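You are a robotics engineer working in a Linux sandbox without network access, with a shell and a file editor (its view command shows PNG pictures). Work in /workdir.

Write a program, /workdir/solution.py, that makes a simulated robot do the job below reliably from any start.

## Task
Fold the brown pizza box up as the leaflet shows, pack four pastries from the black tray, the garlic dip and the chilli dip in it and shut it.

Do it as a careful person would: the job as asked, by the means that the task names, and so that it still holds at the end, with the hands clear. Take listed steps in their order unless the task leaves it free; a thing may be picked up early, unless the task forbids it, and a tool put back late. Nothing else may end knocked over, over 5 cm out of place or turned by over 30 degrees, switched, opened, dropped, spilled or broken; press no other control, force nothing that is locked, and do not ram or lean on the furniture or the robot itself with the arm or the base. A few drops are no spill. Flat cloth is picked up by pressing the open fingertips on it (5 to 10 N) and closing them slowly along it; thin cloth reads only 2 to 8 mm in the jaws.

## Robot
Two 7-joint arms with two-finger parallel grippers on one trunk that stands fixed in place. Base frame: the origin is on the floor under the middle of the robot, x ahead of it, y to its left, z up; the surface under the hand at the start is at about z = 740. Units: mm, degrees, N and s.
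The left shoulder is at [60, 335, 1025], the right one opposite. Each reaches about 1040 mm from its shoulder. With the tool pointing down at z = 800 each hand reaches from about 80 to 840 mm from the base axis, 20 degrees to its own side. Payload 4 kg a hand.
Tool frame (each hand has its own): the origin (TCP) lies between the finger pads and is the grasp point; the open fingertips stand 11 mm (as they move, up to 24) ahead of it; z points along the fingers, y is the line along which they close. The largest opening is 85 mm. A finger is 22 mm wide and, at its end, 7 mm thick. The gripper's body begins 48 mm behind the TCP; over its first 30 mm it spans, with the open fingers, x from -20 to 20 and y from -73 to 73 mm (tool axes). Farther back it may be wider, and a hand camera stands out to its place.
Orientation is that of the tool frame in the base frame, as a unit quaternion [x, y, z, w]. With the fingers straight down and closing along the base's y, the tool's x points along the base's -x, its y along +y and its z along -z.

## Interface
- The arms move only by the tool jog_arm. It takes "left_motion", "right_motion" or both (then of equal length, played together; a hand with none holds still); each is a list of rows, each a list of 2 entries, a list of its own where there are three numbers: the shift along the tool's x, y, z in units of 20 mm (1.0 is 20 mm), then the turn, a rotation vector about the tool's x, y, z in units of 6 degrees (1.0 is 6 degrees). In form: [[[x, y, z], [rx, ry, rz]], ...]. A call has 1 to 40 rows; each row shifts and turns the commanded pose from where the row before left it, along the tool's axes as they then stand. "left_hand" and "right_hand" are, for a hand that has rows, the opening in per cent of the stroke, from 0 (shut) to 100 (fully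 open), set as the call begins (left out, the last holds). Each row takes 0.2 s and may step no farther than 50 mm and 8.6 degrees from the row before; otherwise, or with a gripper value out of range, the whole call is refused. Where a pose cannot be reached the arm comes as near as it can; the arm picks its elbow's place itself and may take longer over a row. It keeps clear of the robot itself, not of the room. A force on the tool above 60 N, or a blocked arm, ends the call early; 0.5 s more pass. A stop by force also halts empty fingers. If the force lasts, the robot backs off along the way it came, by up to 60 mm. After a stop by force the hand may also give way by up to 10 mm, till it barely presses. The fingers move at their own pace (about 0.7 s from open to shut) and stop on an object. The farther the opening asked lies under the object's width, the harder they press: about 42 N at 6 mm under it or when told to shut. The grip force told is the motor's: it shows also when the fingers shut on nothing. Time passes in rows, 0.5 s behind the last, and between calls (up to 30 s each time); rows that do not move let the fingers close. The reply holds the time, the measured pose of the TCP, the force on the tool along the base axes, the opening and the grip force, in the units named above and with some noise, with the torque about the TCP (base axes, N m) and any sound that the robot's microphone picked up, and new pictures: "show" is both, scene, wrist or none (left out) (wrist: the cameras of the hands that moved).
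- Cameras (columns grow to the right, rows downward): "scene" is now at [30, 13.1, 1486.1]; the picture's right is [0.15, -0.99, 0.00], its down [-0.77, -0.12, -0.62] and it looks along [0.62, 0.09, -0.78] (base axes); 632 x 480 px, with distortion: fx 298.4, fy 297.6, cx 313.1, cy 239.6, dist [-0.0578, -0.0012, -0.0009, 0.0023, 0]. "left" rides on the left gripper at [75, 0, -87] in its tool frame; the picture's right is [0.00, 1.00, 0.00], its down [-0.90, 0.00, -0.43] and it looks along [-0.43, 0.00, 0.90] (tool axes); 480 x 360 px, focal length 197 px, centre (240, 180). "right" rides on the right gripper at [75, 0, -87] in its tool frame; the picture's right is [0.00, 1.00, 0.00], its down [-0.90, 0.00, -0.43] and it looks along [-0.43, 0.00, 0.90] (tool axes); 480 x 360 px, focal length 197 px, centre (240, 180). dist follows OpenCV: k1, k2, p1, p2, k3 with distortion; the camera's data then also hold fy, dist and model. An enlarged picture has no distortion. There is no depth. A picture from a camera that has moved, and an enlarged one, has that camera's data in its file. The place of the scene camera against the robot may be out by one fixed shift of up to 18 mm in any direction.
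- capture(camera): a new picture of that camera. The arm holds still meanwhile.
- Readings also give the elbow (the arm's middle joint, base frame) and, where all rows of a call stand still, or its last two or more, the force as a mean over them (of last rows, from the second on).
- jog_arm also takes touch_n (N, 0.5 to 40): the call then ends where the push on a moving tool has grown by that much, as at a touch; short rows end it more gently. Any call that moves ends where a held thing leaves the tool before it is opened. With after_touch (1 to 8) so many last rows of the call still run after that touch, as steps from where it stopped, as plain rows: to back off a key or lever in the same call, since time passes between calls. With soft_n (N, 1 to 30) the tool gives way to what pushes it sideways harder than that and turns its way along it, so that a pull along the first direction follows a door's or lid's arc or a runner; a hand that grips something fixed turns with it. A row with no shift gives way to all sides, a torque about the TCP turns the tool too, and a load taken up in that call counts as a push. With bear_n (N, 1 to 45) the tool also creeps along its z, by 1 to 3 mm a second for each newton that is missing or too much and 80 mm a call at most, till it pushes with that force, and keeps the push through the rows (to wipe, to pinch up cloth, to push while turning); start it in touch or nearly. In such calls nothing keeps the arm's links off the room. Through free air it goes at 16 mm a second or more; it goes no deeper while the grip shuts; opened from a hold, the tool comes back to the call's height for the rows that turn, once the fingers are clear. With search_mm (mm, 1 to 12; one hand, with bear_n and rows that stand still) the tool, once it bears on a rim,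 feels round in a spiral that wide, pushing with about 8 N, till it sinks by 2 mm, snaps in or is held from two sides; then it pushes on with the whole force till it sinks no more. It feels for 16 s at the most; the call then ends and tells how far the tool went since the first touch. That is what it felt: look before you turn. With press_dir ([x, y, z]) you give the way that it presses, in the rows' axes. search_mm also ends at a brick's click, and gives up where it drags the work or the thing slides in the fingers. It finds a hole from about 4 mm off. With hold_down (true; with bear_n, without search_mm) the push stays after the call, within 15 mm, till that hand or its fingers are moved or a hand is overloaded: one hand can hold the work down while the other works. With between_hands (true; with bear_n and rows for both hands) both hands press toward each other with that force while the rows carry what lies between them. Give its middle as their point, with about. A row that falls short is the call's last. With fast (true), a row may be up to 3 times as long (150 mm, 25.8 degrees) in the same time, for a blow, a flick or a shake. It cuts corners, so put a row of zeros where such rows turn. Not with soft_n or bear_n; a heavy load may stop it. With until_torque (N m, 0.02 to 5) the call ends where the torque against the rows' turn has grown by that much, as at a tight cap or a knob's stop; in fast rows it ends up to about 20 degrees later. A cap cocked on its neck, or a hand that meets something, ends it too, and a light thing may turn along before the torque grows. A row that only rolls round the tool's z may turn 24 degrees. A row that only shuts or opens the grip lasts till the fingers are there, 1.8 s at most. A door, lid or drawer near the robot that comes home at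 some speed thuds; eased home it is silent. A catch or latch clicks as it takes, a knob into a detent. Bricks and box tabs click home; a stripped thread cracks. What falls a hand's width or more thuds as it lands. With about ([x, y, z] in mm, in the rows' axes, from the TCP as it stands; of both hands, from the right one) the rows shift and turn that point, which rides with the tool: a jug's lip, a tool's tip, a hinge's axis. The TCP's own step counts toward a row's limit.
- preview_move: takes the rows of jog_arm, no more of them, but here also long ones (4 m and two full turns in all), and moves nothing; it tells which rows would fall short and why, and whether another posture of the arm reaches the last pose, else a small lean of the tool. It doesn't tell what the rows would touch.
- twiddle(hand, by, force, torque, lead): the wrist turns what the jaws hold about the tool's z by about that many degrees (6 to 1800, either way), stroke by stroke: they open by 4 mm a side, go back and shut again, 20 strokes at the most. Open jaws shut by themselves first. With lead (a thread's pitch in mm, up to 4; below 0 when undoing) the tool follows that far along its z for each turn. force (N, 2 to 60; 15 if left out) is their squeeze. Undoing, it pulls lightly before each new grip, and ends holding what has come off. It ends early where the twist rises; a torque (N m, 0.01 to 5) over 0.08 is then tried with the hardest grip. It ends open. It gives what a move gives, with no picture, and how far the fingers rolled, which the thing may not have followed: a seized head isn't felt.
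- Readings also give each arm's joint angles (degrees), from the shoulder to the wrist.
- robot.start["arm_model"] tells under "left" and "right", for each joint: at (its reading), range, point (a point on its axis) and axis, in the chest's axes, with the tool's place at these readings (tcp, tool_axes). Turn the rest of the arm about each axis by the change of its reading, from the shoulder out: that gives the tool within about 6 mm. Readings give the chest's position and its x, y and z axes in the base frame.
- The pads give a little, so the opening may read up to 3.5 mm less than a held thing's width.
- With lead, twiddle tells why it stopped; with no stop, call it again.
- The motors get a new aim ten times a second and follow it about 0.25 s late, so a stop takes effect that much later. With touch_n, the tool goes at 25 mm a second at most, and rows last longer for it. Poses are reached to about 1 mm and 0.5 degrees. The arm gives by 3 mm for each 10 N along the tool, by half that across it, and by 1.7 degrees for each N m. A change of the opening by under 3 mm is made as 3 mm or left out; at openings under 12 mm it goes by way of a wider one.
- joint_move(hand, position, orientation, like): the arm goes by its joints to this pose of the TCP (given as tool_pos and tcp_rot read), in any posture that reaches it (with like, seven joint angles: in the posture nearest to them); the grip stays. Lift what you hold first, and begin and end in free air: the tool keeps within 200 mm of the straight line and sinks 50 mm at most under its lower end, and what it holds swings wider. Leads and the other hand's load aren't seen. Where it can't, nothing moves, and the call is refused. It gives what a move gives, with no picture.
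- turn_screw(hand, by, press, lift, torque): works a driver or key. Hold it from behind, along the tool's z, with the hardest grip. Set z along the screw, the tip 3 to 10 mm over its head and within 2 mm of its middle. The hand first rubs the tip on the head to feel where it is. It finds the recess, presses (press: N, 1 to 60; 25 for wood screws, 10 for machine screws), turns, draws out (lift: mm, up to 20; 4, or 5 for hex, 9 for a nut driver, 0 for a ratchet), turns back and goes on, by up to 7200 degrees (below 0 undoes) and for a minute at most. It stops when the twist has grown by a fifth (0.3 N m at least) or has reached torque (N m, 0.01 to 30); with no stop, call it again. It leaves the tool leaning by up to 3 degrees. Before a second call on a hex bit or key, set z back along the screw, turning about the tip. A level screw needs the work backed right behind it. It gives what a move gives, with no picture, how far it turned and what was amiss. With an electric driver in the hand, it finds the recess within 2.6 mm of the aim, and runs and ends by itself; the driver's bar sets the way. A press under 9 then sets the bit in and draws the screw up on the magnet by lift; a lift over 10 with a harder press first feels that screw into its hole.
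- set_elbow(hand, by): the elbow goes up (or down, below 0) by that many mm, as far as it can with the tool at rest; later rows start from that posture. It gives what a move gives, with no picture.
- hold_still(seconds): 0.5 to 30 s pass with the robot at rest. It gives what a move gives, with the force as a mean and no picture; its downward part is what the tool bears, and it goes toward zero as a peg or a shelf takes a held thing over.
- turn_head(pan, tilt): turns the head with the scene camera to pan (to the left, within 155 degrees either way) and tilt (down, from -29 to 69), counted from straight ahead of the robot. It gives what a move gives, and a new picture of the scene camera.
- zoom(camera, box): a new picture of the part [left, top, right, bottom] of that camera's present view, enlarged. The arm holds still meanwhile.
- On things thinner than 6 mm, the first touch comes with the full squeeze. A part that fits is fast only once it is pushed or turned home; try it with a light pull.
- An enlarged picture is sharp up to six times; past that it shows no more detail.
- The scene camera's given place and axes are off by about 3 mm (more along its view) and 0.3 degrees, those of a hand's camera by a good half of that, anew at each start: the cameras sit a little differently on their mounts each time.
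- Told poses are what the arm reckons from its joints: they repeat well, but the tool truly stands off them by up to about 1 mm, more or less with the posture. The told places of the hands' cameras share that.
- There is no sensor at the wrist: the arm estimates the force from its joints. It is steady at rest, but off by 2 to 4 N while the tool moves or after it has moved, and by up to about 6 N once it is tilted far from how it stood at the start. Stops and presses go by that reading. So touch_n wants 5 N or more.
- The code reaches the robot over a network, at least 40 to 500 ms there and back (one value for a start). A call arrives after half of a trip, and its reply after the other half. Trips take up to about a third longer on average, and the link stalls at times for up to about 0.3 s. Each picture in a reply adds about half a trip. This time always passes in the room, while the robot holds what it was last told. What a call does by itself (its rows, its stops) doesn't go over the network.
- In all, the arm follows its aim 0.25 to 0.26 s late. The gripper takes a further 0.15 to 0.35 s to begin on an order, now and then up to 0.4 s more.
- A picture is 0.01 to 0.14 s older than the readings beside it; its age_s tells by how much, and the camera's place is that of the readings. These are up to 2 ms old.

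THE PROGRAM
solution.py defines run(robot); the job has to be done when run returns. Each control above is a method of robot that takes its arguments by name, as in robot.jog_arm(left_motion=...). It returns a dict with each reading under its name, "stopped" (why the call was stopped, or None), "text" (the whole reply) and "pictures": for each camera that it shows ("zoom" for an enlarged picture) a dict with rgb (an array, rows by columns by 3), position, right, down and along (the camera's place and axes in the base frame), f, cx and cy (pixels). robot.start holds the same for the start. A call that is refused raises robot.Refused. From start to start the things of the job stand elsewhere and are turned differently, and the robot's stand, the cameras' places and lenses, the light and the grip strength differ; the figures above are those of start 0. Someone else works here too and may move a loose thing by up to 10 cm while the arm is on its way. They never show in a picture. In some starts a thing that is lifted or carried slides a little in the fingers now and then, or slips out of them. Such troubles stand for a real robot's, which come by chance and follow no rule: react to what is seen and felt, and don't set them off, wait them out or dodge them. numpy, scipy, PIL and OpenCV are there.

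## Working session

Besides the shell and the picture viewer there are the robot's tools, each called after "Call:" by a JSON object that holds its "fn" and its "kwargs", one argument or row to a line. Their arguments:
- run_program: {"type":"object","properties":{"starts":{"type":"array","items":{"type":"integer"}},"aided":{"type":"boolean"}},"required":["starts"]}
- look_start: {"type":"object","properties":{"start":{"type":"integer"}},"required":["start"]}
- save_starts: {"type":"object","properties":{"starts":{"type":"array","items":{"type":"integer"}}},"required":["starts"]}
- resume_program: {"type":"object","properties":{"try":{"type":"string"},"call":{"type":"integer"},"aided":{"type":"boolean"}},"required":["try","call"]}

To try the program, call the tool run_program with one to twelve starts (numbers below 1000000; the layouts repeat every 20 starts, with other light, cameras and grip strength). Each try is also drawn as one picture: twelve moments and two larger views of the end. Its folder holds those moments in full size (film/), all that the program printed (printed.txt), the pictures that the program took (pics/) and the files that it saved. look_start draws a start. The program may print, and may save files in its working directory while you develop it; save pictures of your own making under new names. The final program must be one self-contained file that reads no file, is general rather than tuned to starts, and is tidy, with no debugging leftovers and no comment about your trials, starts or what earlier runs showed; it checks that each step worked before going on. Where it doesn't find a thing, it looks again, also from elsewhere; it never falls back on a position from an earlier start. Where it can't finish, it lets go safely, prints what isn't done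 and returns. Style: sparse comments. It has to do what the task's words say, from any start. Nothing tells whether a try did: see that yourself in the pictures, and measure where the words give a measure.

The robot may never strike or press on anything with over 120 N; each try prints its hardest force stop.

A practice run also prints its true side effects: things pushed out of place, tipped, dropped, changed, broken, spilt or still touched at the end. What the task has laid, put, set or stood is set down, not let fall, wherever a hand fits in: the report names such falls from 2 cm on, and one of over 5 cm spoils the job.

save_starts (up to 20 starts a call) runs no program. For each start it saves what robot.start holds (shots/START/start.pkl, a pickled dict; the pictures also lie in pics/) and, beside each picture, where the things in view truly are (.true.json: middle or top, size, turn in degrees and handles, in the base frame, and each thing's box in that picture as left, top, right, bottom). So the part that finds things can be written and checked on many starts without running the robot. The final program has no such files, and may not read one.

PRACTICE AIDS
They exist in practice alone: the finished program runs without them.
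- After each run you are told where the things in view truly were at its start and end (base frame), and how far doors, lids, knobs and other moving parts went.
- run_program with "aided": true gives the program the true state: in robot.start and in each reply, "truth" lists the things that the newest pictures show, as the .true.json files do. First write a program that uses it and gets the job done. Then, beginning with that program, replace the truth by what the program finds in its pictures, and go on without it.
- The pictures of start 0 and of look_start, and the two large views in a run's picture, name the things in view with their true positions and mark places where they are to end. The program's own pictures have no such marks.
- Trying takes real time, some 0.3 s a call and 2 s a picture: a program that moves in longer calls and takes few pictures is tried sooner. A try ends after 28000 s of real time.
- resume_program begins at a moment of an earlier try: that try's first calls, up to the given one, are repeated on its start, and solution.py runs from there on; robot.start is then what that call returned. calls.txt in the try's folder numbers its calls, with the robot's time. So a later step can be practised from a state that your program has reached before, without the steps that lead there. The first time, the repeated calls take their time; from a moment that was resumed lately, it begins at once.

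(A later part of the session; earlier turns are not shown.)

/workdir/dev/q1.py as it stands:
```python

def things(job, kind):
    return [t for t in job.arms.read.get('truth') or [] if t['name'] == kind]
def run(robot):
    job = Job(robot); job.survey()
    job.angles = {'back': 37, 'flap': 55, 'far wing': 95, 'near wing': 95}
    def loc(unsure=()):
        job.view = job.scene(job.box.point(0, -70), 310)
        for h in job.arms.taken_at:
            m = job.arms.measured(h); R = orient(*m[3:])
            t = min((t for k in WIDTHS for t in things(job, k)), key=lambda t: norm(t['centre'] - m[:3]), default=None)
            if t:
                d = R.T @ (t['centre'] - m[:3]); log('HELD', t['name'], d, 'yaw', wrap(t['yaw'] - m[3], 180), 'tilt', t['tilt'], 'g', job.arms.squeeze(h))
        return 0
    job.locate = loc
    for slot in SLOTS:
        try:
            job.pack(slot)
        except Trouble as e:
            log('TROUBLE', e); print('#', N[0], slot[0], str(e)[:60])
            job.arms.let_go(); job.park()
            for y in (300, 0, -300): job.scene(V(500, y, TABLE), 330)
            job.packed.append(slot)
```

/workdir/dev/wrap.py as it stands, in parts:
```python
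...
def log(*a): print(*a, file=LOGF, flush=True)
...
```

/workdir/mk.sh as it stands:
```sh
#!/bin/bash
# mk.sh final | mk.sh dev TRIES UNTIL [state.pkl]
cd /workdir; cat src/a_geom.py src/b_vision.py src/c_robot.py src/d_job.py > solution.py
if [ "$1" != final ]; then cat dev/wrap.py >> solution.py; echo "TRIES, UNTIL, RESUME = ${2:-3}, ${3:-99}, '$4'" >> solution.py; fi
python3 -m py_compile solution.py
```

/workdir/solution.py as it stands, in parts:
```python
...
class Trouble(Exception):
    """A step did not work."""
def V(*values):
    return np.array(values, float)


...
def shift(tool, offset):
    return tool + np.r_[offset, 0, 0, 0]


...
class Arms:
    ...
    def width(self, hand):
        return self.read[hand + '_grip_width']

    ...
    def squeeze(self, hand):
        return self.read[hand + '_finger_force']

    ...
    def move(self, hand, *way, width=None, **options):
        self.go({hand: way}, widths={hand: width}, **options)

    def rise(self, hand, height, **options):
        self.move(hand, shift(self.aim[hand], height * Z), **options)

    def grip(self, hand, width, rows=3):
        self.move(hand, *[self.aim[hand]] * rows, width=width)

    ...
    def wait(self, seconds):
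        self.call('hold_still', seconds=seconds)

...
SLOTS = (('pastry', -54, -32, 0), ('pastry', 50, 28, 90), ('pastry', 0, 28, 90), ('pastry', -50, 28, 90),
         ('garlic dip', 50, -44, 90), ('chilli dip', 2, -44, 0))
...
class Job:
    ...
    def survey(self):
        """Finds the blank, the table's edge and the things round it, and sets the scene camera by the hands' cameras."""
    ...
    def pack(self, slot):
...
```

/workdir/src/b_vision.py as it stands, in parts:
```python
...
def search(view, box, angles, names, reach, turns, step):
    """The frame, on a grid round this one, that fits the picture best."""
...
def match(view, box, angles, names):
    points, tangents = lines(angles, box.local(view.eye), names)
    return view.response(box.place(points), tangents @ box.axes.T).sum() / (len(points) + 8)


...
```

```bash
cd /workdir && for s in 100 101 102 103 104 105 106 107; do echo "-- $s"; grep -h "HELD" runs/038_start$s/log.txt; grep -B3 -A3 "^TROUBLE" runs/038_start$s/log.txt | grep -v HELD | cut -c1-330 | sed 's/jog_arm//; s/the commanded pose is now the measured one//'; done
```

```text
-- 100
HELD pastry [-0.   0.3 14.5] yaw -0.040652439168866294 tilt 0 g 3.9
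HELD pastry [ 0.9 -0.8 15.5] yaw -1.085100311405796 tilt 0 g 0.8
HELD pastry [ 0.2 -0.3 20.2] yaw -0.3237624416641154 tilt 0 g 1.1
HELD garlic dip [ 0.7 -0.3 17.7] yaw 19.838139168197443 tilt 0 g 4.4
HELD chilli dip [-1.  -0.7 20.4] yaw -70.38389387492248 tilt 0 g 5.4
#33 t=70  pack:1301>take:1248>grip_lightly:1207 l p=[655.  484.5 771.1  83.3  -0.   -0. ] lag=[ 0.7  0.5 -1.8] F=[-0.9 -2.  -1.5] w=54.0 g=0.0 
#34 t=72  pack:1301>take:1248>grip_lightly:1209 l p=[655.  484.5 771.1  83.3  -0.   -0. ] lag=[ 0.6  0.6 -1.3] F=[-0.4 -1.2 -1.2] w=27.6 g=11.7 
#35 t=72  pack:1308 l p=[655.  484.5 807.1  83.3   0.    0. ] lag=[  0.2   0.5 -24.2] F=[ 0.  -1.8 -3.1] w=34.5 g=0.0 >> stopped in row 2 (left hand): the held thing left the tool; 
TROUBLE stopped in row 2 (left hand): the held thing left the tool; 
#36 t=74   l p=[655.2 485.  771.1  83.2   0.2  -0. ] lag=[-0.2  0.1 -0.1] F=[-1.6 -0.7 -0.9] w=34.5 g=0.1 
#37 t=75   l p=[655.2 485.  771.1  83.2   0.2  -0. ] lag=[-0.1  0.1 -0.1] F=[-1.6 -0.7 -0.9] w=42.8 g=0.0 
#38 t=77   l p=[655.3 485.  816.1  83.2   0.2  -0. ] lag=[0.2 0.2 0. ] F=[-1.3  0.1 -2.1] w=42.8 g=0.0 
-- 101
HELD pastry [-0.2 -0.2 14.6] yaw -0.3437736457600238 tilt 0 g 2.2
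HELD pastry [-0.6  0.1 15.5] yaw -0.6483187347690773 tilt 0 g 4.7
HELD pastry [ 0.9  0.4 21.3] yaw 1.1896064452105861 tilt 0 g 1.9
HELD pastry [-0.3 -0.  20.2] yaw -0.8103935547894139 tilt 0 g 1.6
HELD garlic dip [-2.7 -0.5 17.4] yaw 40.35168126523092 tilt 0 g 4.5
HELD chilli dip [-4.8 -0.2 18.3] yaw -49.57295302055414 tilt 0 g 3.9
-- 102
HELD pastry [-1.7 -0.6 20. ] yaw -0.7708171875244147 tilt 0 g 1.1
HELD pastry [ 0.2  0.5 14.5] yaw -0.16208130496295325 tilt 0 g 5.7
HELD pastry [-0.7 -0.1 14.4] yaw -1.1620813049629533 tilt 0 g 1.7
HELD pastry [-1.7 -0.3 20.5] yaw -1.1620813049629533 tilt 0 g 1.4
HELD chilli dip [-1.2 -0.  18.2] yaw -82.11459152082901 tilt 0 g 3.7
#83 t=168  pack:1301>take:1248>grip_lightly:1207 r p=[ 560.  -422.   775.    90.2   -0.     0. ] lag=[-0.2  0.3  0. ] F=[0.6 2.1 0. ] w=62.4 g=0.0 
#84 t=169  pack:1301>take:1248>grip_lightly:1209 r p=[ 560.  -422.   775.    90.2   -0.     0. ] lag=[-0.4  0.3 -0.2] F=[0.7 1.8 0.8] w=41.0 g=36.2 
#85 t=170  pack:1308 r p=[ 560.  -422.   811.    90.2    0.     0. ] lag=[ -0.3   0.6 -24.3] F=[ 1.3  1.2 -0.1] w=41.0 g=0.1 >> stopped in row 2 (right hand): the held thing left the tool; 
TROUBLE stopped in row 2 (right hand): the held thing left the tool; 
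#86 t=171   r p=[ 559.7 -421.4  775.    90.1    0.1    0.1] lag=[-0.4  0.  -0.2] F=[-0.1  1.3  1.8] w=41.3 g=0.1 
#87 t=173   r p=[ 559.7 -421.4  775.    90.1    0.1    0.1] lag=[-0.4  0.   0. ] F=[-0.3  1.2  1.8] w=49.1 g=0.0 
#88 t=174   r p=[ 559.8 -421.3  820.    90.1    0.1    0.1] lag=[0.8 0.3 0.5] F=[ 1.1  1.2 -0.6] w=49.1 g=0.0 
-- 103
HELD pastry [-0.1  0.6 15.2] yaw 0.01688696009659907 tilt 0 g 1.7
HELD pastry [-3.5  0.2 14.9] yaw -0.41898182555306107 tilt 0 g 1.4
HELD pastry [-2.3 -0.2 19.4] yaw -0.5169706171491555 tilt 0 g 3.6
HELD pastry [-4.2 -0.3 19.4] yaw -1.5169706171491555 tilt 0 g 2.5
HELD garlic dip [-1.7 -0.1 18.3] yaw -64.00613504771147 tilt 0 g 4.7
HELD chilli dip [-2.1 -0.2 13. ] yaw 25.766836072617593 tilt 0 g 4.9
-- 104
HELD pastry [-0.   0.5 21.3] yaw 0.8641923683293271 tilt 0 g 1.8
HELD pastry [ 0.5 -0.6 17.9] yaw 0.5928600207774366 tilt 0 g 1.9
HELD pastry [-0.5 -0.2 14.9] yaw 0.5928600207773798 tilt 0 g 1.7
HELD pastry [-1.7  0.  15.7] yaw 1.5928600207774366 tilt 0 g 1.3
HELD garlic dip [-3.2 -0.4 17.5] yaw 76.43085650089142 tilt 0 g 3.0
HELD chilli dip [-2.7 -0.7 17.8] yaw -14.250330438861184 tilt 0 g 3.9
-- 105
HELD pastry [-2.2  0.2 17.8] yaw -1.197872188066583 tilt 0 g 1.1
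HELD pastry [-2.6 -0.5 15.9] yaw -0.8654671802841563 tilt 0 g 1.3
HELD pastry [-0.7 -0.7 16.5] yaw -1.8654671802841563 tilt 0 g 2.0
HELD garlic dip [-1.6 -0.3 13.3] yaw -13.109200170862522 tilt 0 g 2.8
HELD chilli dip [-2.6 -0.3 18.3] yaw 75.80212781193342 tilt 0 g 4.2
#63 t=120  pack:1301>take:1248>grip_lightly:1207 l p=[529.  491.5 776.1  59.5  -0.   -0. ] lag=[ 0.1  0.5 -1. ] F=[0.1 0.5 0.1] w=54.5 g=0.0 
#64 t=122  pack:1301>take:1248>grip_lightly:1209 l p=[529.  491.5 776.1  59.5  -0.   -0. ] lag=[ 0.3  0.4 -0.4] F=[ 0.1  0.7 -0.1] w=32.0 g=15.2 
#65 t=123  pack:1308 l p=[529.  491.5 812.1  59.5   0.    0. ] lag=[  0.8   0.2 -21.3] F=[-0.3  1.  -0.7] w=42.4 g=1.2 >> stopped in row 2 (left hand): the held thing left the tool; 
TROUBLE stopped in row 2 (left hand): the held thing left the tool; 
#66 t=125   l p=[529.8 491.7 776.1  59.3   0.2   0.1] lag=[0.7 0.6 2.3] F=[-0.6  0.   3.4] w=34.4 g=3.5 
#67 t=126   l p=[529.8 491.7 776.1  59.3   0.2   0.1] lag=[-0.4 -0.2  0.2] F=[-0.3  1.  -0.4] w=42.4 g=0.1 
#68 t=128   l p=[530.  491.8 821.1  59.3   0.2   0.1] lag=[-0.1  0.1  0.3] F=[ 0.3 -0.3 -0.6] w=42.4 g=0.1 
-- 106
HELD pastry [-0.9 -0.2 20.1] yaw 0.17985934708207196 tilt 0 g 3.1
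HELD pastry [-1.4  0.1 14.4] yaw -0.4453770196317208 tilt 0 g 3.6
HELD pastry [-1.2 -0.2 13.6] yaw 0.3933776061662826 tilt 0 g 2.8
HELD pastry [-2.1 -0.1 18.9] yaw -0.4453770196317208 tilt 0 g 2.2
HELD chilli dip [-3.5  0.4 19.5] yaw 28.407798690746546 tilt 0 g 4.1
#79 t=137  pack:1301>take:1248>grip_lightly:1209 r p=[ 606.5 -490.   775.   101.7   -0.     0. ] lag=[-0.7 -0.4 -0.1] F=[ 0.2 -0.3  1.4] w=42.9 g=4.9 
#80 t=138  pack:1308 r p=[ 606.5 -490.   811.   101.7    0.     0. ] lag=[-0.9 -0.1  0.1] F=[ 0.6 -0.9  0.7] w=42.9 g=4.3 
#81 t=143  pack:1309>travel:1281 r p=[589.1 -18.1 840.  101.7   0.    0. ] lag=[   4.7 -113.1  108.7] F=[0.1 0.4 2.2] w=41.0 g=0.0 >> heard: thud | stopped in row 22 (right hand): the held thing left the tool; 
TROUBLE stopped in row 22 (right hand): the held thing left the tool; 
#82 t=145   l p=[532.2 414.9 932.7 101.4   0.1   0.1] lag=[0.2 0.1 0.4] F=[1.5 1.  0.4] w=43.3 g=0.1 
#83 t=145   l p=[532.2 414.9 932.7 101.4   0.1   0.1] lag=[ 0.1  0.1 -0.1] F=[1.6 1.  0.4] w=43.3 g=0.0 
#84 t=153   r p=[ 593.8 -131.2  775.   101.4    0.2    0.3] lag=[0.  0.1 0.2] F=[-0.4  1.5  2.9] w=41.0 g=0.1 
-- 107
HELD pastry [-0.9 -0.2 20.3] yaw -0.375409024566963 tilt 0 g 1.9
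HELD pastry [-0.6 -0.4 15.9] yaw -0.7601209101273412 tilt 0 g 1.9
HELD pastry [-0.4 -0.6 15.5] yaw -0.7601209101273412 tilt 0 g 1.4
HELD pastry [ 0.8  0.2 19.8] yaw -0.5985103950474695 tilt 0 g 1.7
HELD chilli dip [-0.8  1.  14. ] yaw -6.946812918722415 tilt 0 g 2.6
#81 t=151  pack:1301>take:1248>grip_lightly:1209 r p=[ 603.5 -268.   775.    98.8   -0.    -0. ] lag=[-0.4  1.7 -0.4] F=[ 0.6 -1.4  0.5] w=42.8 g=4.8 
#82 t=152  pack:1308 r p=[ 603.5 -268.   811.    98.8    0.     0. ] lag=[-0.2  1.  -0.5] F=[-0.8 -1.6 -1.1] w=42.8 g=4.1 
#83 t=156  pack:1309>travel:1281 r p=[605.8 114.9 840.   98.8   0.    0. ] lag=[ -1.5  -7.5 109.6] F=[-0.4 -1.9  0.5] w=42.8 g=4.5 >> right hand out of reach, approached as far as the arm can: row 16 (row 16: joint 4 at its end (1 is at the shoulder); short by 9.0 mm and 0.0 degrees)
TROUBLE a pose was out of reach
#84 t=164   r p=[604.3 107.4 775.   98.9  -0.1  -0.5] lag=[ 0.  -1.1 -0.7] F=[-0.9 -0.4  1.2] w=42.8 g=4.8 
#85 t=166   r p=[604.3 107.4 775.   98.9  -0.1  -0.5] lag=[ 0.1 -1.  -0.3] F=[-0.9 -0.4  1.3] w=51.1 g=0.1 
#86 t=167   r p=[604.2 107.  820.   98.9  -0.1  -0.5] lag=[-0.2 -0.2  0.1] F=[-0.9 -1.7 -0.5] w=51.1 g=0.1 
```

```bash
cd /workdir && tail -32 runs/038_start100/log.txt | cut -c1-260 | sed 's/jog_arm//; s/the commanded pose is now the measured one//; s/pack:[0-9]*>//'; cat runs/038_start100/printed.txt; echo; tail -26 runs/038_start106/log.txt | head -8| cut -c1-260 
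```

```text
#77 t=140  take:1230>travel:1281 r p=[ 552.2 -351.9  820.    84.3    0.     0. ] lag=[-0.4  0.8 -0.4] F=[-1.1  0.1 -0.4] w=62.4 g=0.0 
#78 t=141  take:1248>grip_lightly:1206 r p=[ 556.  -332.   820.    84.3    0.     0. ] lag=[-0.3 -0.8 -1.1] F=[ 0.4 -0.2 -1.2] w=62.0 g=0.1 
#79 t=142  take:1248>grip_lightly:1207 r p=[ 556.  -332.   775.    84.3   -0.    -0. ] lag=[-0.2 -0.5 -0.6] F=[-0.5  0.  -0.6] w=62.4 g=0.0 
#80 t=144  take:1248>grip_lightly:1209 r p=[ 556.  -332.   775.    84.3   -0.    -0. ] lag=[-0.1 -0.5 -0.2] F=[-0.2  0.  -0.2] w=43.2 g=4.4 
#81 t=145  pack:1308 r p=[ 556.  -332.   811.    84.3    0.     0. ] lag=[-0.4 -0.6  0. ] F=[-0.4 -0.2 -1.6] w=43.2 g=4.3 
#82 t=150  travel:1281 r p=[619.4  69.2 840.   84.3   0.    0. ] lag=[ 0.  -0.9 -0.3] F=[ 0.5 -0.3 -0.2] w=43.2 g=4.4 
#83 t=150  hover:769 r p=[619.4  69.2 840.   84.3   0.    0. ] lag=[-0.2 -0.9 -0.3] F=[0.  0.1 0.3] w=43.2 g=4.4 
#84 t=150 zoom hover:770>scene:666 
HELD garlic dip [ 0.7 -0.3 17.7] yaw 19.838139168197443 tilt 0 g 4.4
#85 t=151  pack:1314 r p=[619.4  69.2 834.   84.3   0.    0. ] lag=[ 0.1 -0.5 -0.7] F=[ 0.4 -0.9 -0.5] w=43.2 g=4.2 
#86 t=153  set_down:1216 r p=[619.4  69.2 782.   84.3   0.    0. ] lag=[ 0.2 -0.4 -0.6] F=[0.7 0.4 0. ] w=43.2 g=4.2 
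#87 t=154  set_down:1218 r p=[619.4  69.2 774.   84.3   0.    0. ] lag=[ 0.2 -0.8 -0.5] F=[-0.3  0.3  0.5] w=43.2 g=4.9 
#88 t=156  set_down:1219 r p=[619.4  69.2 774.   84.3   0.    0. ] lag=[ 0.2 -0.8 -0.5] F=[-0.1  0.4  0.4] w=51.6 g=0.1 
#89 t=157  set_down:1220 r p=[619.4  69.2 799.   84.3   0.    0. ] lag=[-0.2 -0.8 -0.3] F=[ 0.9 -0.5 -1.9] w=51.6 g=0.1 
#90 t=158  pack:1316 r p=[619.4  69.2 844.   84.3   0.    0. ] lag=[-0.5 -0.9 -2.1] F=[ 0.4  0.  -1.5] w=51.2 g=0.1 
#91 t=158 zoom seek:1187>scene:666 
#92 t=162  take:1230>travel:1281 r p=[ 623.1 -311.2  820.    -5.7    0.     0. ] lag=[ 0.1 -0.2  1. ] F=[-0.7  0.2 -0.4] w=62.4 g=0.0 
#93 t=163  take:1248>grip_lightly:1206 r p=[ 643.  -312.   820.    -5.7    0.     0. ] lag=[ 0.4 -0.1  2.1] F=[-0.1 -0.8 -0.6] w=62.4 g=0.0 
#94 t=165  take:1248>grip_lightly:1207 r p=[ 643.  -312.   775.    -5.7   -0.    -0. ] lag=[0.5 0.  1.6] F=[-0.2  0.1  0.1] w=62.4 g=0.0 
#95 t=167  take:1248>grip_lightly:1209 r p=[ 643.  -312.   775.    -5.7   -0.    -0. ] lag=[1.  0.2 2.3] F=[-0.3  0.1 -0.1] w=46.4 g=0.0 >> heard: crack
#96 t=168  take:1248>grip_lightly:1209 r p=[ 643.  -312.   775.    -5.7   -0.    -0. ] lag=[ 0.  -0.1  1.6] F=[0.1 0.5 0.8] w=40.0 g=5.4 
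#97 t=170  pack:1308 r p=[ 643.  -312.   811.    -5.7    0.     0. ] lag=[-0.1 -0.1  1.7] F=[-0.1 -1.3 -1.9] w=40.0 g=4.9 
#98 t=174  travel:1281 r p=[571.6  74.  840.   -5.7   0.    0. ] lag=[0.5 0.4 1. ] F=[ 0.1  0.4 -1.5] w=40.0 g=5.2 
#99 t=175  hover:769 r p=[571.6  74.  840.   -5.7   0.    0. ] lag=[0.4 0.2 1.4] F=[-0.2  0.3 -0.8] w=40.0 g=5.4 
#100 t=175 zoom hover:770>scene:666 
HELD chilli dip [-1.  -0.7 20.4] yaw -70.38389387492248 tilt 0 g 5.4
#101 t=176  pack:1314 r p=[571.6  74.  834.   -5.7   0.    0. ] lag=[0.7 0.3 1.4] F=[ 0.3 -0.3 -0.3] w=40.0 g=5.7 
#102 t=178  set_down:1216 r p=[571.6  74.  782.   -5.7   0.    0. ] lag=[0.8 0.8 1.7] F=[0.3 0.3 0.1] w=40.0 g=5.7 
#103 t=179  set_down:1218 r p=[571.6  74.  774.   -5.7   0.    0. ] lag=[1.2 1.1 1.4] F=[-1.3  0.6  0.6] w=40.0 g=5.8 
#104 t=180  set_down:1219 r p=[571.6  74.  774.   -5.7   0.    0. ] lag=[1.1 1.1 1.4] F=[-1.5  0.4  0.4] w=51.6 g=0.1 
#105 t=181  set_down:1220 r p=[571.6  74.  799.   -5.7   0.    0. ] lag=[0.6 0.6 1.3] F=[-0.6 -1.6 -0.9] w=51.6 g=0.1 
#106 t=182  pack:1316 r p=[571.6  74.  844.   -5.7   0.    0. ] lag=[0.3 0.1 1.2] F=[-0.6 -0.7 -0.9] w=51.6 g=0.0 
# 35 pastry stopped in row 2 (left hand): the held thing left the tool; 

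#83 t=145 jog_arm  l p=[532.2 414.9 932.7 101.4   0.1   0.1] lag=[ 0.1  0.1 -0.1] F=[1.6 1.  0.4] w=43.3 g=0.0 
#84 t=153 jog_arm  r p=[ 593.8 -131.2  775.   101.4    0.2    0.3] lag=[0.  0.1 0.2] F=[-0.4  1.5  2.9] w=41.0 g=0.1 
#85 t=154 jog_arm  r p=[ 593.8 -131.2  775.   101.4    0.2    0.3] lag=[0.  0.1 0.2] F=[-0.4  1.5  3. ] w=49.0 g=0.1 
#86 t=156 jog_arm  r p=[ 594.  -131.   820.   101.4    0.2    0.3] lag=[-0.7 -0.  -0.1] F=[-1.2  0.  -0.1] w=49.0 g=0.1 
#87 t=157 jog_arm  r p=[ 594.  -131.   900.   101.4    0.2    0.3] lag=[-0.1 -0.1  0.1] F=[0.4 0.1 1.8] w=49.0 g=0.0 
#88 t=164 joint_move park:670 
#89 t=166 joint_move park:670 
#90 t=166 zoom scene:666 
```

```bash
cd /workdir && python3 - <<'E'
import re,glob
for d in sorted(glob.glob('runs/038_start*')+glob.glob('runs/037_start*')):
    L=[l for l in open(d+'/log.txt') if l.startswith('#')]
    T={int(m[1]):m[2] for l in open(d+'/calls.txt') for m in [re.match(r'\s*(\d+)\D+([\d.]+)',l)] if m}
    out=[]
    for i,l in enumerate(L):
        if 'grip_lightly:1209' in l:
            wg=lambda l:'/'.join(re.search(r'w=([\d.]+) g=([\d.]+)',l).groups())
            z=re.search(r'p=\[\s*\S+\s+\S+\s+(\S+)',l)[1]
            out.append(f"z{float(z):.0f} {wg(L[i-1]).split('/')[0]}>{wg(l)}>{wg(L[i+1])}")
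    print(d[-8:], ' | '.join(out))
E
sed -n 100,125p runs/038_start100/calls.txt | cut -c1-200; ls runs/038_start100/film
```

```text
_start23 z771 54.0>33.1/2.4>33.1/2.7 | z771 54.5>33.1/2.5>33.1/2.1 | z776 54.0>33.6/2.0>33.6/2.5 | z776 54.5>33.1/2.4>33.1/2.7
_start31 z776 54.3>33.8/2.0>33.8/1.4 | z776 33.8>33.8/1.4>33.4/1.6 | z771 53.6>33.4/2.4>33.4/2.2 | z771 54.3>33.8/1.9>33.8/1.4 | z771 33.8>33.8/1.4>33.8/1.4 | z771 54.3>33.4/1.5>33.4/1.9 | z775 62.3>43.3/3.0>43.3/4.7 | z775 62.3>43.3/3.2>43.3/3.6
_start38 z776 54.0>34.1/1.8>34.1/2.0 | z771 53.5>33.6/1.6>33.6/1.7 | z771 54.5>34.1/2.2>33.6/2.0 | z771 34.1>33.6/2.0>33.6/1.7 | z776 54.5>34.1/1.5>33.6/1.6 | z775 62.4>42.7/3.7>42.7/3.1 | z775 62.4>42.7/3.0>42.7/3.2
start100 z771 54.3>35.6/0.0>31.6/3.2 | z771 35.6>31.6/3.2>31.6/2.9 | z771 54.0>27.6/11.7>34.5/0.0 | z771 54.0>33.1/1.1>33.1/0.9 | z776 54.0>33.5/1.7>33.5/1.3 | z775 62.4>43.2/4.4>43.2/4.3 | z775 62.4>46.4/0.0>40.0/5.4 | z775 46.4>40.0/5.4>40.0/4.9
start101 z771 54.5>33.5/2.0>33.5/1.8 | z771 54.0>34.8/0.0>31.6/4.5 | z771 34.8>31.6/4.5>31.6/4.5 | z776 54.0>34.0/2.0>34.0/1.6 | z776 53.6>33.5/2.3>33.5/2.0 | z775 62.4>42.8/5.4>42.8/4.8 | z775 62.0>42.8/3.3>42.8/3.4
start102 z776 54.2>33.1/2.1>32.8/1.9 | z771 53.4>33.5/1.0>30.4/5.9 | z771 33.5>30.4/5.9>30.0/6.1 | z771 54.2>33.1/1.6>33.1/1.6 | z776 53.8>33.5/1.6>33.5/1.8 | z775 62.4>41.0/36.2>41.0/0.1 | z775 62.0>42.9/4.7>42.9/3.8
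start103 z771 54.3>33.2/1.7>33.2/2.3 | z771 54.8>33.7/2.2>33.2/1.2 | z776 53.9>31.9/3.9>31.9/3.3 | z776 53.7>33.2/3.1>33.2/1.5 | z775 62.5>42.9/3.9>42.5/4.6 | z775 42.9>42.5/4.6>42.5/5.4 | z770 62.0>42.5/5.6>42.5/5.0
start104 z776 54.3>33.2/1.9>33.2/1.7 | z771 54.3>42.8/0.0>32.9/2.1 | z771 42.8>32.9/2.1>33.6/4.0 | z771 53.6>33.6/1.4>33.6/1.5 | z771 54.3>33.6/1.5>33.2/1.5 | z775 61.9>43.1/2.5>43.1/3.1 | z775 61.6>43.1/3.8>43.1/4.0
start105 z776 54.5>33.5/1.1>34.0/1.5 | z776 33.5>34.0/1.5>34.0/1.8 | z771 53.6>34.0/1.9>34.0/2.0 | z771 54.5>33.5/1.9>33.5/1.7 | z776 54.5>32.0/15.2>42.4/1.2 | z770 62.4>43.2/2.7>43.2/2.9 | z775 62.4>43.2/3.7>43.2/3.7
start106 z776 54.3>32.7/3.3>32.7/3.2 | z771 54.3>32.7/2.6>32.7/2.5 | z771 54.3>33.1/3.0>33.1/3.0 | z776 54.7>33.4/2.8>33.4/2.4 | z775 62.3>42.9/4.9>42.9/4.3 | z775 61.9>42.9/4.5>42.9/4.9
start107 z776 54.2>36.9/0.1>33.5/1.8 | z776 36.9>33.5/1.8>33.5/1.8 | z771 54.2>33.5/1.7>33.5/1.7 | z771 54.2>33.5/2.1>33.5/1.6 | z776 54.2>33.5/1.6>33.5/1.5 | z775 62.0>42.8/4.8>42.8/4.1 | z770 62.0>42.8/3.1>42.8/2.5
100 175.2 s zoom
101 176.0 s jog_arm
102 177.6 s jog_arm
103 178.6 s jog_arm
104 180.1 s jog_arm
105 181.1 s jog_arm
106 181.9 s jog_arm
00_0s.png
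01_16s.png
02_29s.png
03_40s.png
04_56s.png
05_67s.png
06_84s.png
07_98s.png
08_121s.png
09_136s.png
10_162s.png
11_182s.png
```

```bash
cd /workdir && python3 - <<'E'
import re,glob
for d in sorted(glob.glob('runs/038_start*')):
    L=[l for l in open(d+'/log.txt') if l.startswith('#')]
    T={int(m[1]):float(m[2]) for l in open(d+'/calls.txt') for m in [re.match(r'\s*(\d+)\D+([\d.]+)',l)] if m}
    out=[]
    for i,l in enumerate(L):
        if 'grip_lightly:1209' in l:
            wg=lambda l:'/'.join(re.search(r'w=([\d.]+) g=([\d.]+)',l).groups())
            n=i+1
            out.append(f"{wg(l)} {T[n]-T[n-1]:.1f}s")
    print(d[-3:], ' | '.join(out))
E
grep -n "w=" runs/038_start100/log.txt | sed -n 1,6p | cut -c1-200
```

```text
100 35.6/0.0 1.9s | 31.6/3.2 1.4s | 27.6/11.7 1.9s | 33.1/1.1 1.4s | 33.5/1.7 2.1s | 43.2/4.4 1.4s | 46.4/0.0 2.1s | 40.0/5.4 1.7s
101 33.5/2.0 1.7s | 34.8/0.0 2.6s | 31.6/4.5 1.1s | 34.0/2.0 1.7s | 33.5/2.3 1.7s | 42.8/5.4 1.4s | 42.8/3.3 1.6s
102 33.1/2.1 1.7s | 33.5/1.0 1.7s | 30.4/5.9 1.5s | 33.1/1.6 1.4s | 33.5/1.6 1.7s | 41.0/36.2 1.5s | 42.9/4.7 1.5s
103 33.2/1.7 1.8s | 33.7/2.2 1.9s | 31.9/3.9 1.7s | 33.2/3.1 1.7s | 42.9/3.9 2.6s | 42.5/4.6 1.8s | 42.5/5.6 1.7s
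104 33.2/1.9 1.9s | 42.8/0.0 2.3s | 32.9/2.1 1.1s | 33.6/1.4 1.5s | 33.6/1.5 1.5s | 43.1/2.5 1.5s | 43.1/3.8 1.6s
105 33.5/1.1 2.6s | 34.0/1.5 1.0s | 34.0/1.9 1.4s | 33.5/1.9 1.4s | 32.0/15.2 1.7s | 43.2/2.7 1.5s | 43.2/3.7 1.4s
106 32.7/3.3 1.4s | 32.7/2.6 1.8s | 33.1/3.0 1.8s | 33.4/2.8 1.4s | 42.9/4.9 1.6s | 42.9/4.5 1.4s
107 36.9/0.1 2.3s | 33.5/1.8 1.0s | 33.5/1.7 1.4s | 33.5/2.1 1.4s | 33.5/1.6 1.8s | 42.8/4.8 1.6s | 42.8/3.1 1.4s
7:#7 t=29 jog_arm survey:696 l p=[ 560.   180.9 1050.     0.     0.     0. ] lag=[ 1.3  0.5 -1.4] F=[-1.8  0.7 -1.9] w=85.2 g=0.0 r p=[ 560.   -79.1 1050.   180.     0.     0. ] lag=[ 0.1  0.2 -1.2] F
10:#10 t=35 jog_arm survey:696 l p=[ 560.   180.9 1050.  -180.     0.     0. ] lag=[ 1.1  0.8 -1. ] F=[-0.3 -0.8 -3.5] w=85.2 g=0.1 r p=[ 560.   -79.1 1050.     0.     0.     0. ] lag=[ 0.5  0.1 -0.8]
14:#14 t=40 jog_arm pack:1300>travel:1281 r p=[ 574. -282.  890.    0.    0.    0.] lag=[ 0.4 -0.3 -1.3] F=[ 0.9  0.1 -0.2] w=85.2 g=0.0 
15:#15 t=44 jog_arm pack:1301>take:1230>travel:1281 l p=[586.3 506.5 821.1 -92.6   0.    0. ] lag=[ 1.2  1.  -1.1] F=[-1.2 -0.8 -2.8] w=54.3 g=0.1 
16:#16 t=45 jog_arm pack:1301>take:1248>grip_lightly:1206 l p=[586.5 491.5 816.1 -93.6   0.    0. ] lag=[ 1.   0.7 -0.3] F=[-1.  -0.8 -1.3] w=54.3 g=0.0 
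17:#17 t=47 jog_arm pack:1301>take:1248>grip_lightly:1207 l p=[586.5 491.5 771.1 -93.6  -0.   -0. ] lag=[ 0.6  0.  -1.3] F=[-0.9 -0.8 -1.5] w=54.3 g=0.0 
```

```bash
cd /workdir && cat > dev/q2.py <<'E'

def run(robot):
    job = Job(robot); job.survey(); arms = job.arms
    real = job.grip_lightly
    def probe(hand, tool, opening, width):
        arms.move(hand, shift(tool, 45 * Z), width=opening)
        arms.move(hand, shift(tool, 30 * Z), tool, step=10)
        for k in range(10):
            t0 = arms.read['t']
            arms.move(hand, shift(tool, .3 * X * (1 if k % 2 else -1)), width=width - 3)
            out, heard = [], 'crack' in arms.read['text']
            while arms.read['t'] < t0 + 3.2 and len(out) < 40:
                out.append(f"{arms.read['t'] - t0:.1f}:{arms.width(hand):.1f}/{arms.squeeze(hand):.0f}")
                r = robot.preview_move(**{hand + '_motion': [[[0, 0, 0], [0, 0, 0]]]})
                if hand + '_grip_width' not in r: r = robot.hold_still(seconds=.5)
                arms.read.update(r); heard |= 'crack' in r['text']
            log('SERIES', width, 'CRACK' if heard else '', *out)
            arms.grip(hand, opening)
        arms.rise(hand, 80)
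        raise Trouble('done')
    job.grip_lightly = probe
    for slot in (SLOTS[0], SLOTS[5]):
        with contextlib.suppress(Trouble):
            job.pack(slot)
E
./mk.sh dev 1 && cat dev/q2.py >> solution.py
```

```text
(no output)
```

Call:
{"fn": "run_program", "kwargs": {
  "starts": [100,38],
  "aided": true
}}

```text
start 100: the program ran to its end; ended at 161 s after 140 calls; force stops 0; side effects: pz dip1 broken; picture: runs/039_start100/film.png
truly, at the start (base frame, mm): brown pizza box middle [574.0, 121.0, 741.0], turned 174.0 degrees; pastry middle [722.0, 479.0, 755.0], turned 80.0 degrees; brown pizza box inside top [573.0, 120.0, 743.0], turned 174.0 degrees; pastry middle [587.0, 491.0, 755.0], turned 86.0 degrees; pastry middle [655.0, 485.0, 755.0], turned 83.0 degrees; pastry middle [519.0, 498.0, 755.0], turned 89.0 degrees; garlic dip middle [555.0, -332.0, 756.0], turned 104.0 degrees; chilli dip middle [643.0, -310.0, 756.0], turned 104.0 degrees; black tray middle [621.0, 488.0, 745.0], turned 85.0 degrees; brown pizza box right lid wing middle [436.0, -79.0, 741.0], turned to 0.0 degrees (shut 90.0, open 0.0); brown pizza box lid middle [553.0, -87.0, 741.0], turned to 0.0 degrees (shut 90.0, open 0.0); brown pizza box right back ear middle [437.0, 28.0, 741.0], turned to 0.0 degrees (shut 90.0, open 0.0); brown pizza box lid flap middle [543.0, -184.0, 741.0], turned to 0.0 degrees (shut 90.0, open 0.0); brown pizza box back wall middle [563.0, 14.0, 741.0], turned to -0.0 degrees (shut 90.0, open 0.0); brown pizza box inner wall middle [590.0, 285.0, 741.0], turned to -0.0 degrees (shut 90.0, open 0.0); brown pizza box right front ear middle [458.0, 241.0, 741.0], turned to -0.0 degrees (shut 90.0, open 0.0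)
truly, at the end (base frame, mm): brown pizza box middle [574.0, 121.0, 741.0], turned 174.0 degrees; pastry middle [722.0, 478.0, 755.0], turned 80.0 degrees; brown pizza box inside top [573.0, 120.0, 743.0], turned 174.0 degrees; pastry middle [587.0, 491.0, 755.0], turned 86.0 degrees; pastry middle [655.0, 485.0, 755.0], turned 83.0 degrees; pastry middle [519.0, 498.0, 755.0], turned 89.0 degrees; garlic dip middle [555.0, -332.0, 756.0], turned 104.0 degrees; chilli dip middle [642.0, -310.0, 756.0], turned 104.0 degrees; black tray middle [621.0, 488.0, 745.0], turned 85.0 degrees; white tray middle [599.0, -321.0, 745.0], turned 104.0 degrees; brown pizza box lid flap middle [543.0, -184.0, 741.0], turned to 0.0 degrees (shut 90.0, open 0.0); brown pizza box inner wall middle [590.0, 285.0, 741.0], turned to -0.0 degrees (shut 90.0, open 0.0); brown pizza box left lid wing middle [669.0, -102.0, 741.0], turned to 0.0 degrees (shut 90.0, open 0.0); brown pizza box wall top middle [587.0, 257.0, 741.0], turned to -0.0 degrees (shut 90.0, open 0.0); brown pizza box lid middle [553.0, -87.0, 741.0], turned to 0.0 degrees (shut 90.0, open 0.0); brown pizza box front wall middle [584.0, 228.0, 741.0], turned to -0.0 degrees (shut 90.0, open 0.0)
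truly, parts that move: brown pizza box right lid wing turns from 90 (shut) to 0 (open) degrees: 0 at the start, 0 to 0 on the way, 0 at the end; brown pizza box lid turns from 90 (shut) to 0 (open) degrees: 0 at the start, 0 to 0 on the way, 0 at the end; brown pizza box right back ear turns from 90 (shut) to 0 (open) degrees: 0 at the start, 0 to 0 on the way, 0 at the end; brown pizza box lid flap turns from 90 (shut) to 0 (open) degrees: 0 at the start, 0 to 0 on the way, 0 at the end; brown pizza box back wall turns from 90 (shut) to 0 (open) degrees: -0 at the start, -0 to -0 on the way, -0 at the end; brown pizza box inner wall turns from 90 (shut) to 0 (open) degrees: -0 at the start, -0 to -0 on the way, -0 at the end; brown pizza box right front ear turns from 90 (shut) to 0 (open) degrees: -0 at the start, -0 to -0 on the way, -0 at the end; brown pizza box left lid wing turns from 90 (shut) to 0 (open) degrees: 0 at the start, 0 to 0 on the way, 0 at the end

start 38: the program ran to its end; ended at 161 s after 138 calls; force stops 0; side effects: none; picture: runs/039_start38/film.png
truly, at the start (base frame, mm): brown pizza box middle [454.0, -78.0, 741.0], turned -5.0 degrees; pastry middle [417.0, 380.0, 755.0], turned 108.0 degrees; brown pizza box inside top [454.0, -76.0, 743.0], turned -5.0 degrees; pastry middle [615.0, 429.0, 755.0], turned 99.0 degrees; pastry middle [549.0, 412.0, 755.0], turned 102.0 degrees; pastry middle [483.0, 396.0, 755.0], turned 105.0 degrees; garlic dip middle [447.0, -390.0, 756.0], turned 115.0 degrees; chilli dip middle [529.0, -352.0, 756.0], turned 115.0 degrees; brown pizza box front wall middle [444.0, -185.0, 741.0], turned to -0.0 degrees (shut 90.0, open 0.0); brown pizza box lid flap middle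 [482.0, 228.0, 741.0], turned to 0.0 degrees (shut 90.0, open 0.0); brown pizza box wall top middle [441.0, -213.0, 741.0], turned to -0.0 degrees (shut 90.0, open 0.0); brown pizza box left side middle [327.0, -66.0, 741.0], turned to 0.0 degrees (shut 90.0, open 0.0); brown pizza box inner wall middle [438.0, -242.0, 741.0], turned to -0.0 degrees (shut 90.0, open 0.0); brown pizza box right side middle [580.0, -90.0, 741.0], turned to 0.0 degrees (shut 90.0, open 0.0); black tray middle [516.0, 404.0, 745.0], turned 104.0 degrees; brown pizza box back wall middle [464.0, 29.0, 741.0], turned to -0.0 degrees (shut 90.0, open 0.0)
truly, at the end (base frame, mm): brown pizza box middle [454.0, -78.0, 741.0], turned -5.0 degrees; pastry middle [418.0, 380.0, 755.0], turned 108.0 degrees; brown pizza box inside top [454.0, -76.0, 743.0], turned -5.0 degrees; pastry middle [615.0, 429.0, 755.0], turned 99.0 degrees; pastry middle [549.0, 412.0, 755.0], turned 102.0 degrees; pastry middle [483.0, 396.0, 755.0], turned 105.0 degrees; garlic dip middle [447.0, -390.0, 756.0], turned 115.0 degrees; chilli dip middle [529.0, -351.0, 756.0], turned 114.0 degrees; white tray middle [488.0, -371.0, 745.0], turned 115.0 degrees; black tray middle [516.0, 404.0, 745.0], turned 104.0 degrees; brown pizza box inner wall middle [438.0, -242.0, 741.0], turned to -0.0 degrees (shut 90.0, open 0.0); brown pizza box right front ear middle [570.0, -197.0, 741.0], turned to -0.0 degrees (shut 90.0, open 0.0); brown pizza box wall top middle [441.0, -213.0, 741.0], turned to -0.0 degrees (shut 90.0, open 0.0); brown pizza box lid flap middle [482.0, 228.0, 741.0], turned to 0.0 degrees (shut 90.0, open 0.0); brown pizza box front wall middle [444.0, -185.0, 741.0], turned to -0.0 degrees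 (shut 90.0, open 0.0); brown pizza box left lid wing middle [357.0, 145.0, 741.0], turned to 0.0 degrees (shut 90.0, open 0.0)
truly, parts that move: brown pizza box front wall turns from 90 (shut) to 0 (open) degrees: -0 at the start, -0 to -0 on the way, -0 at the end; brown pizza box lid flap turns from 90 (shut) to 0 (open) degrees: 0 at the start, 0 to 0 on the way, 0 at the end; brown pizza box wall top turns from 90 (shut) to 0 (open) degrees: -0 at the start, -0 to -0 on the way, -0 at the end; brown pizza box left side turns from 90 (shut) to 0 (open) degrees: 0 at the start, 0 to 0 on the way, 0 at the end; brown pizza box inner wall turns from 90 (shut) to 0 (open) degrees: -0 at the start, -0 to -0 on the way, -0 at the end; brown pizza box right side turns from 90 (shut) to 0 (open) degrees: 0 at the start, 0 to 0 on the way, 0 at the end; brown pizza box back wall turns from 90 (shut) to 0 (open) degrees: -0 at the start, -0 to -0 on the way, -0 at the end; brown pizza box left front ear turns from 90 (shut) to 0 (open) degrees: -0 at the start, -0 to -0 on the way, -0 at the end
```

```bash
cd /workdir && grep -h SERIES runs/039_start*/log.txt | cut -c1-260
```

```text
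SERIES 36  1.8:33.5/0 2.9:31.6/6
SERIES 36  1.3:32.4/3 2.5:32.4/3
SERIES 36  1.2:33.5/1 2.3:33.5/1
SERIES 36  1.3:32.4/2 2.5:32.4/3
SERIES 36  1.2:33.5/1 2.3:33.5/2
SERIES 36  1.5:32.4/3 2.7:32.4/3
SERIES 36  1.2:33.5/2 2.4:33.5/1
SERIES 36 
SERIES 36  1.8:33.5/1 2.9:33.5/2
SERIES 36  1.4:32.8/2 2.6:32.8/2
SERIES 44  1.3:43.2/4 2.5:43.2/4
SERIES 44 CRACK 1.2:42.4/12 2.3:50.4/0
SERIES 44  1.1:41.6/0 2.3:41.6/0
SERIES 44  1.2:41.6/0 2.3:41.6/0
SERIES 44  1.1:41.6/0 2.3:41.6/0
SERIES 44  1.2:41.6/0 2.3:41.6/0
SERIES 44  1.1:41.6/0 2.3:41.6/0
SERIES 44  1.2:41.6/0 2.3:41.6/0
SERIES 44  1.2:41.6/0 2.3:41.6/0
SERIES 44  1.2:41.6/0 2.3:41.6/0
SERIES 36  1.2:34.1/1 2.3:28.8/15
SERIES 36  1.2:33.1/2 2.3:33.6/2
SERIES 36  1.2:33.6/1 2.3:34.1/2
SERIES 36  1.1:33.6/2 2.2:33.6/2
SERIES 36  3.0:34.8/1
SERIES 36  1.3:33.6/2 2.4:33.6/2
SERIES 36  1.1:31.9/8 2.2:34.3/1
SERIES 36  1.4:28.8/16 2.5:33.6/2
SERIES 36 
SERIES 36  2.7:33.1/1
SERIES 44  1.3:42.7/4 2.4:42.7/3
SERIES 44  1.1:43.2/4 2.2:43.2/3
SERIES 44  1.1:43.2/3 2.2:43.2/3
SERIES 44  1.1:43.2/3 2.2:43.2/3
SERIES 44  1.1:43.2/3 2.2:42.7/5
SERIES 44  1.2:42.7/4 2.3:42.7/4
SERIES 44  1.4:42.7/3 2.5:42.7/4
SERIES 44  1.2:42.7/3 2.3:42.7/3
SERIES 44  1.2:42.7/3 2.3:42.7/3
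SERIES 44  1.3:43.2/3 2.4:43.2/3
```

```bash
cd /workdir
cat > dev/q2.py <<'E'

def run(robot):
    job = Job(robot); job.survey(); arms = job.arms
    def probe(hand, tool, opening, width):
        arms.move(hand, shift(tool, 45 * Z), width=opening)
        arms.move(hand, shift(tool, 30 * Z), tool, step=10)
        for under in ((6, 4.5, 3) if width == 44 else (5, 4, 3)):
            for k in range(4 if width == 44 else 6):
                arms.move(hand, shift(tool, .3 * X * (1 if k % 2 else -1)), width=width - under)
                out, heard = [], 'crack' in arms.read['text']
                for _ in range(6):
                    out.append(f"{arms.width(hand):.1f}/{arms.squeeze(hand):.0f}")
                    arms.wait(.5); heard |= 'crack' in arms.read['text']
                log('SERIES', width, under, 'CRACK' if heard else '', *out, V(*arms.read[hand + '_force']))
                arms.grip(hand, opening, 1)
        arms.rise(hand, 80)
        raise Trouble('done')
    job.grip_lightly = probe
    for slot in (SLOTS[0], SLOTS[4], SLOTS[5]):
        with contextlib.suppress(Trouble):
            job.pack(slot)
E
./mk.sh dev 1 && cat dev/q2.py >> solution.py
```

```text
(no output)
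```

Call:
{"fn": "run_program", "kwargs": {
  "starts": [100,38],
  "aided": true
}}

```text
start 100: the program ran to its end; ended at 456 s after 367 calls; force stops 0; side effects: pz roll1 broken; pz dip1 broken; picture: runs/040_start100/film.png
truly, at the start (base frame, mm): brown pizza box middle [574.0, 121.0, 741.0], turned 174.0 degrees; pastry middle [722.0, 479.0, 755.0], turned 80.0 degrees; brown pizza box inside top [573.0, 120.0, 743.0], turned 174.0 degrees; pastry middle [587.0, 491.0, 755.0], turned 86.0 degrees; pastry middle [655.0, 485.0, 755.0], turned 83.0 degrees; pastry middle [519.0, 498.0, 755.0], turned 89.0 degrees; garlic dip middle [555.0, -332.0, 756.0], turned 104.0 degrees; chilli dip middle [643.0, -310.0, 756.0], turned 104.0 degrees; black tray middle [621.0, 488.0, 745.0], turned 85.0 degrees; brown pizza box right lid wing middle [436.0, -79.0, 741.0], turned to 0.0 degrees (shut 90.0, open 0.0); brown pizza box lid middle [553.0, -87.0, 741.0], turned to 0.0 degrees (shut 90.0, open 0.0); brown pizza box right back ear middle [437.0, 28.0, 741.0], turned to 0.0 degrees (shut 90.0, open 0.0); brown pizza box lid flap middle [543.0, -184.0, 741.0], turned to 0.0 degrees (shut 90.0, open 0.0); brown pizza box back wall middle [563.0, 14.0, 741.0], turned to -0.0 degrees (shut 90.0, open 0.0); brown pizza box inner wall middle [590.0, 285.0, 741.0], turned to -0.0 degrees (shut 90.0, open 0.0); brown pizza box right front ear middle [458.0, 241.0, 741.0], turned to -0.0 degrees (shut 90.0, open 0.0)
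truly, at the end (base frame, mm): brown pizza box middle [574.0, 121.0, 741.0], turned 174.0 degrees; pastry middle [722.0, 478.0, 755.0], turned 80.0 degrees; brown pizza box inside top [573.0, 120.0, 743.0], turned 174.0 degrees; pastry middle [588.0, 492.0, 755.0], turned 87.0 degrees; pastry middle [655.0, 485.0, 755.0], turned 83.0 degrees; pastry middle [519.0, 498.0, 755.0], turned 89.0 degrees; garlic dip middle [556.0, -332.0, 756.0], turned 104.0 degrees; chilli dip middle [612.0, -316.0, 756.0], turned 102.0 degrees; white tray middle [599.0, -321.0, 745.0], turned 104.0 degrees; black tray middle [621.0, 488.0, 745.0], turned 85.0 degrees; brown pizza box lid flap middle [543.0, -184.0, 741.0], turned to 0.0 degrees (shut 90.0, open 0.0); brown pizza box inner wall middle [590.0, 285.0, 741.0], turned to -0.0 degrees (shut 90.0, open 0.0); brown pizza box left lid wing middle [669.0, -102.0, 741.0], turned to 0.0 degrees (shut 90.0, open 0.0); brown pizza box wall top middle [587.0, 257.0, 741.0], turned to -0.0 degrees (shut 90.0, open 0.0); brown pizza box lid middle [553.0, -87.0, 741.0], turned to 0.0 degrees (shut 90.0, open 0.0); brown pizza box front wall middle [584.0, 228.0, 741.0], turned to -0.0 degrees (shut 90.0, open 0.0)
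truly, parts that move: brown pizza box right lid wing turns from 90 (shut) to 0 (open) degrees: 0 at the start, 0 to 0 on the way, 0 at the end; brown pizza box lid turns from 90 (shut) to 0 (open) degrees: 0 at the start, 0 to 0 on the way, 0 at the end; brown pizza box right back ear turns from 90 (shut) to 0 (open) degrees: 0 at the start, 0 to 0 on the way, 0 at the end; brown pizza box lid flap turns from 90 (shut) to 0 (open) degrees: 0 at the start, 0 to 0 on the way, 0 at the end; brown pizza box back wall turns from 90 (shut) to 0 (open) degrees: -0 at the start, -0 to -0 on the way, -0 at the end; brown pizza box inner wall turns from 90 (shut) to 0 (open) degrees: -0 at the start, -0 to -0 on the way, -0 at the end; brown pizza box right front ear turns from 90 (shut) to 0 (open) degrees: -0 at the start, -0 to -0 on the way, -0 at the end; brown pizza box left lid wing turns from 90 (shut) to 0 (open) degrees: 0 at the start, 0 to 0 on the way, 0 at the end

start 38: the program ran to its end; ended at 440 s after 365 calls; force stops 0; side effects: none; picture: runs/040_start38/film.png
truly, at the start (base frame, mm): brown pizza box middle [454.0, -78.0, 741.0], turned -5.0 degrees; pastry middle [417.0, 380.0, 755.0], turned 108.0 degrees; brown pizza box inside top [454.0, -76.0, 743.0], turned -5.0 degrees; pastry middle [615.0, 429.0, 755.0], turned 99.0 degrees; pastry middle [549.0, 412.0, 755.0], turned 102.0 degrees; pastry middle [483.0, 396.0, 755.0], turned 105.0 degrees; garlic dip middle [447.0, -390.0, 756.0], turned 115.0 degrees; chilli dip middle [529.0, -352.0, 756.0], turned 115.0 degrees; brown pizza box front wall middle [444.0, -185.0, 741.0], turned to -0.0 degrees (shut 90.0, open 0.0); brown pizza box lid flap middle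 [482.0, 228.0, 741.0], turned to 0.0 degrees (shut 90.0, open 0.0); brown pizza box wall top middle [441.0, -213.0, 741.0], turned to -0.0 degrees (shut 90.0, open 0.0); brown pizza box left side middle [327.0, -66.0, 741.0], turned to 0.0 degrees (shut 90.0, open 0.0); brown pizza box inner wall middle [438.0, -242.0, 741.0], turned to -0.0 degrees (shut 90.0, open 0.0); brown pizza box right side middle [580.0, -90.0, 741.0], turned to 0.0 degrees (shut 90.0, open 0.0); black tray middle [516.0, 404.0, 745.0], turned 104.0 degrees; brown pizza box back wall middle [464.0, 29.0, 741.0], turned to -0.0 degrees (shut 90.0, open 0.0)
truly, at the end (base frame, mm): brown pizza box middle [454.0, -78.0, 741.0], turned -5.0 degrees; pastry middle [418.0, 381.0, 755.0], turned 109.0 degrees; brown pizza box inside top [454.0, -76.0, 743.0], turned -5.0 degrees; pastry middle [615.0, 429.0, 755.0], turned 99.0 degrees; pastry middle [549.0, 412.0, 755.0], turned 102.0 degrees; pastry middle [483.0, 396.0, 755.0], turned 105.0 degrees; garlic dip middle [448.0, -389.0, 756.0], turned 112.0 degrees; chilli dip middle [530.0, -350.0, 756.0], turned 114.0 degrees; white tray middle [488.0, -371.0, 745.0], turned 115.0 degrees; black tray middle [516.0, 404.0, 745.0], turned 104.0 degrees; brown pizza box inner wall middle [438.0, -242.0, 741.0], turned to -0.0 degrees (shut 90.0, open 0.0); brown pizza box right front ear middle [570.0, -197.0, 741.0], turned to -0.0 degrees (shut 90.0, open 0.0); brown pizza box wall top middle [441.0, -213.0, 741.0], turned to -0.0 degrees (shut 90.0, open 0.0); brown pizza box lid flap middle [482.0, 228.0, 741.0], turned to 0.0 degrees (shut 90.0, open 0.0); brown pizza box front wall middle [444.0, -185.0, 741.0], turned to -0.0 degrees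 (shut 90.0, open 0.0); brown pizza box left lid wing middle [357.0, 145.0, 741.0], turned to 0.0 degrees (shut 90.0, open 0.0)
truly, parts that move: brown pizza box front wall turns from 90 (shut) to 0 (open) degrees: -0 at the start, -0 to -0 on the way, -0 at the end; brown pizza box lid flap turns from 90 (shut) to 0 (open) degrees: 0 at the start, 0 to 0 on the way, 0 at the end; brown pizza box wall top turns from 90 (shut) to 0 (open) degrees: -0 at the start, -0 to -0 on the way, -0 at the end; brown pizza box left side turns from 90 (shut) to 0 (open) degrees: 0 at the start, 0 to 0 on the way, 0 at the end; brown pizza box inner wall turns from 90 (shut) to 0 (open) degrees: -0 at the start, -0 to -0 on the way, -0 at the end; brown pizza box right side turns from 90 (shut) to 0 (open) degrees: 0 at the start, 0 to 0 on the way, 0 at the end; brown pizza box back wall turns from 90 (shut) to 0 (open) degrees: -0 at the start, -0 to -0 on the way, -0 at the end; brown pizza box left front ear turns from 90 (shut) to 0 (open) degrees: -0 at the start, -0 to -0 on the way, -0 at the end
```

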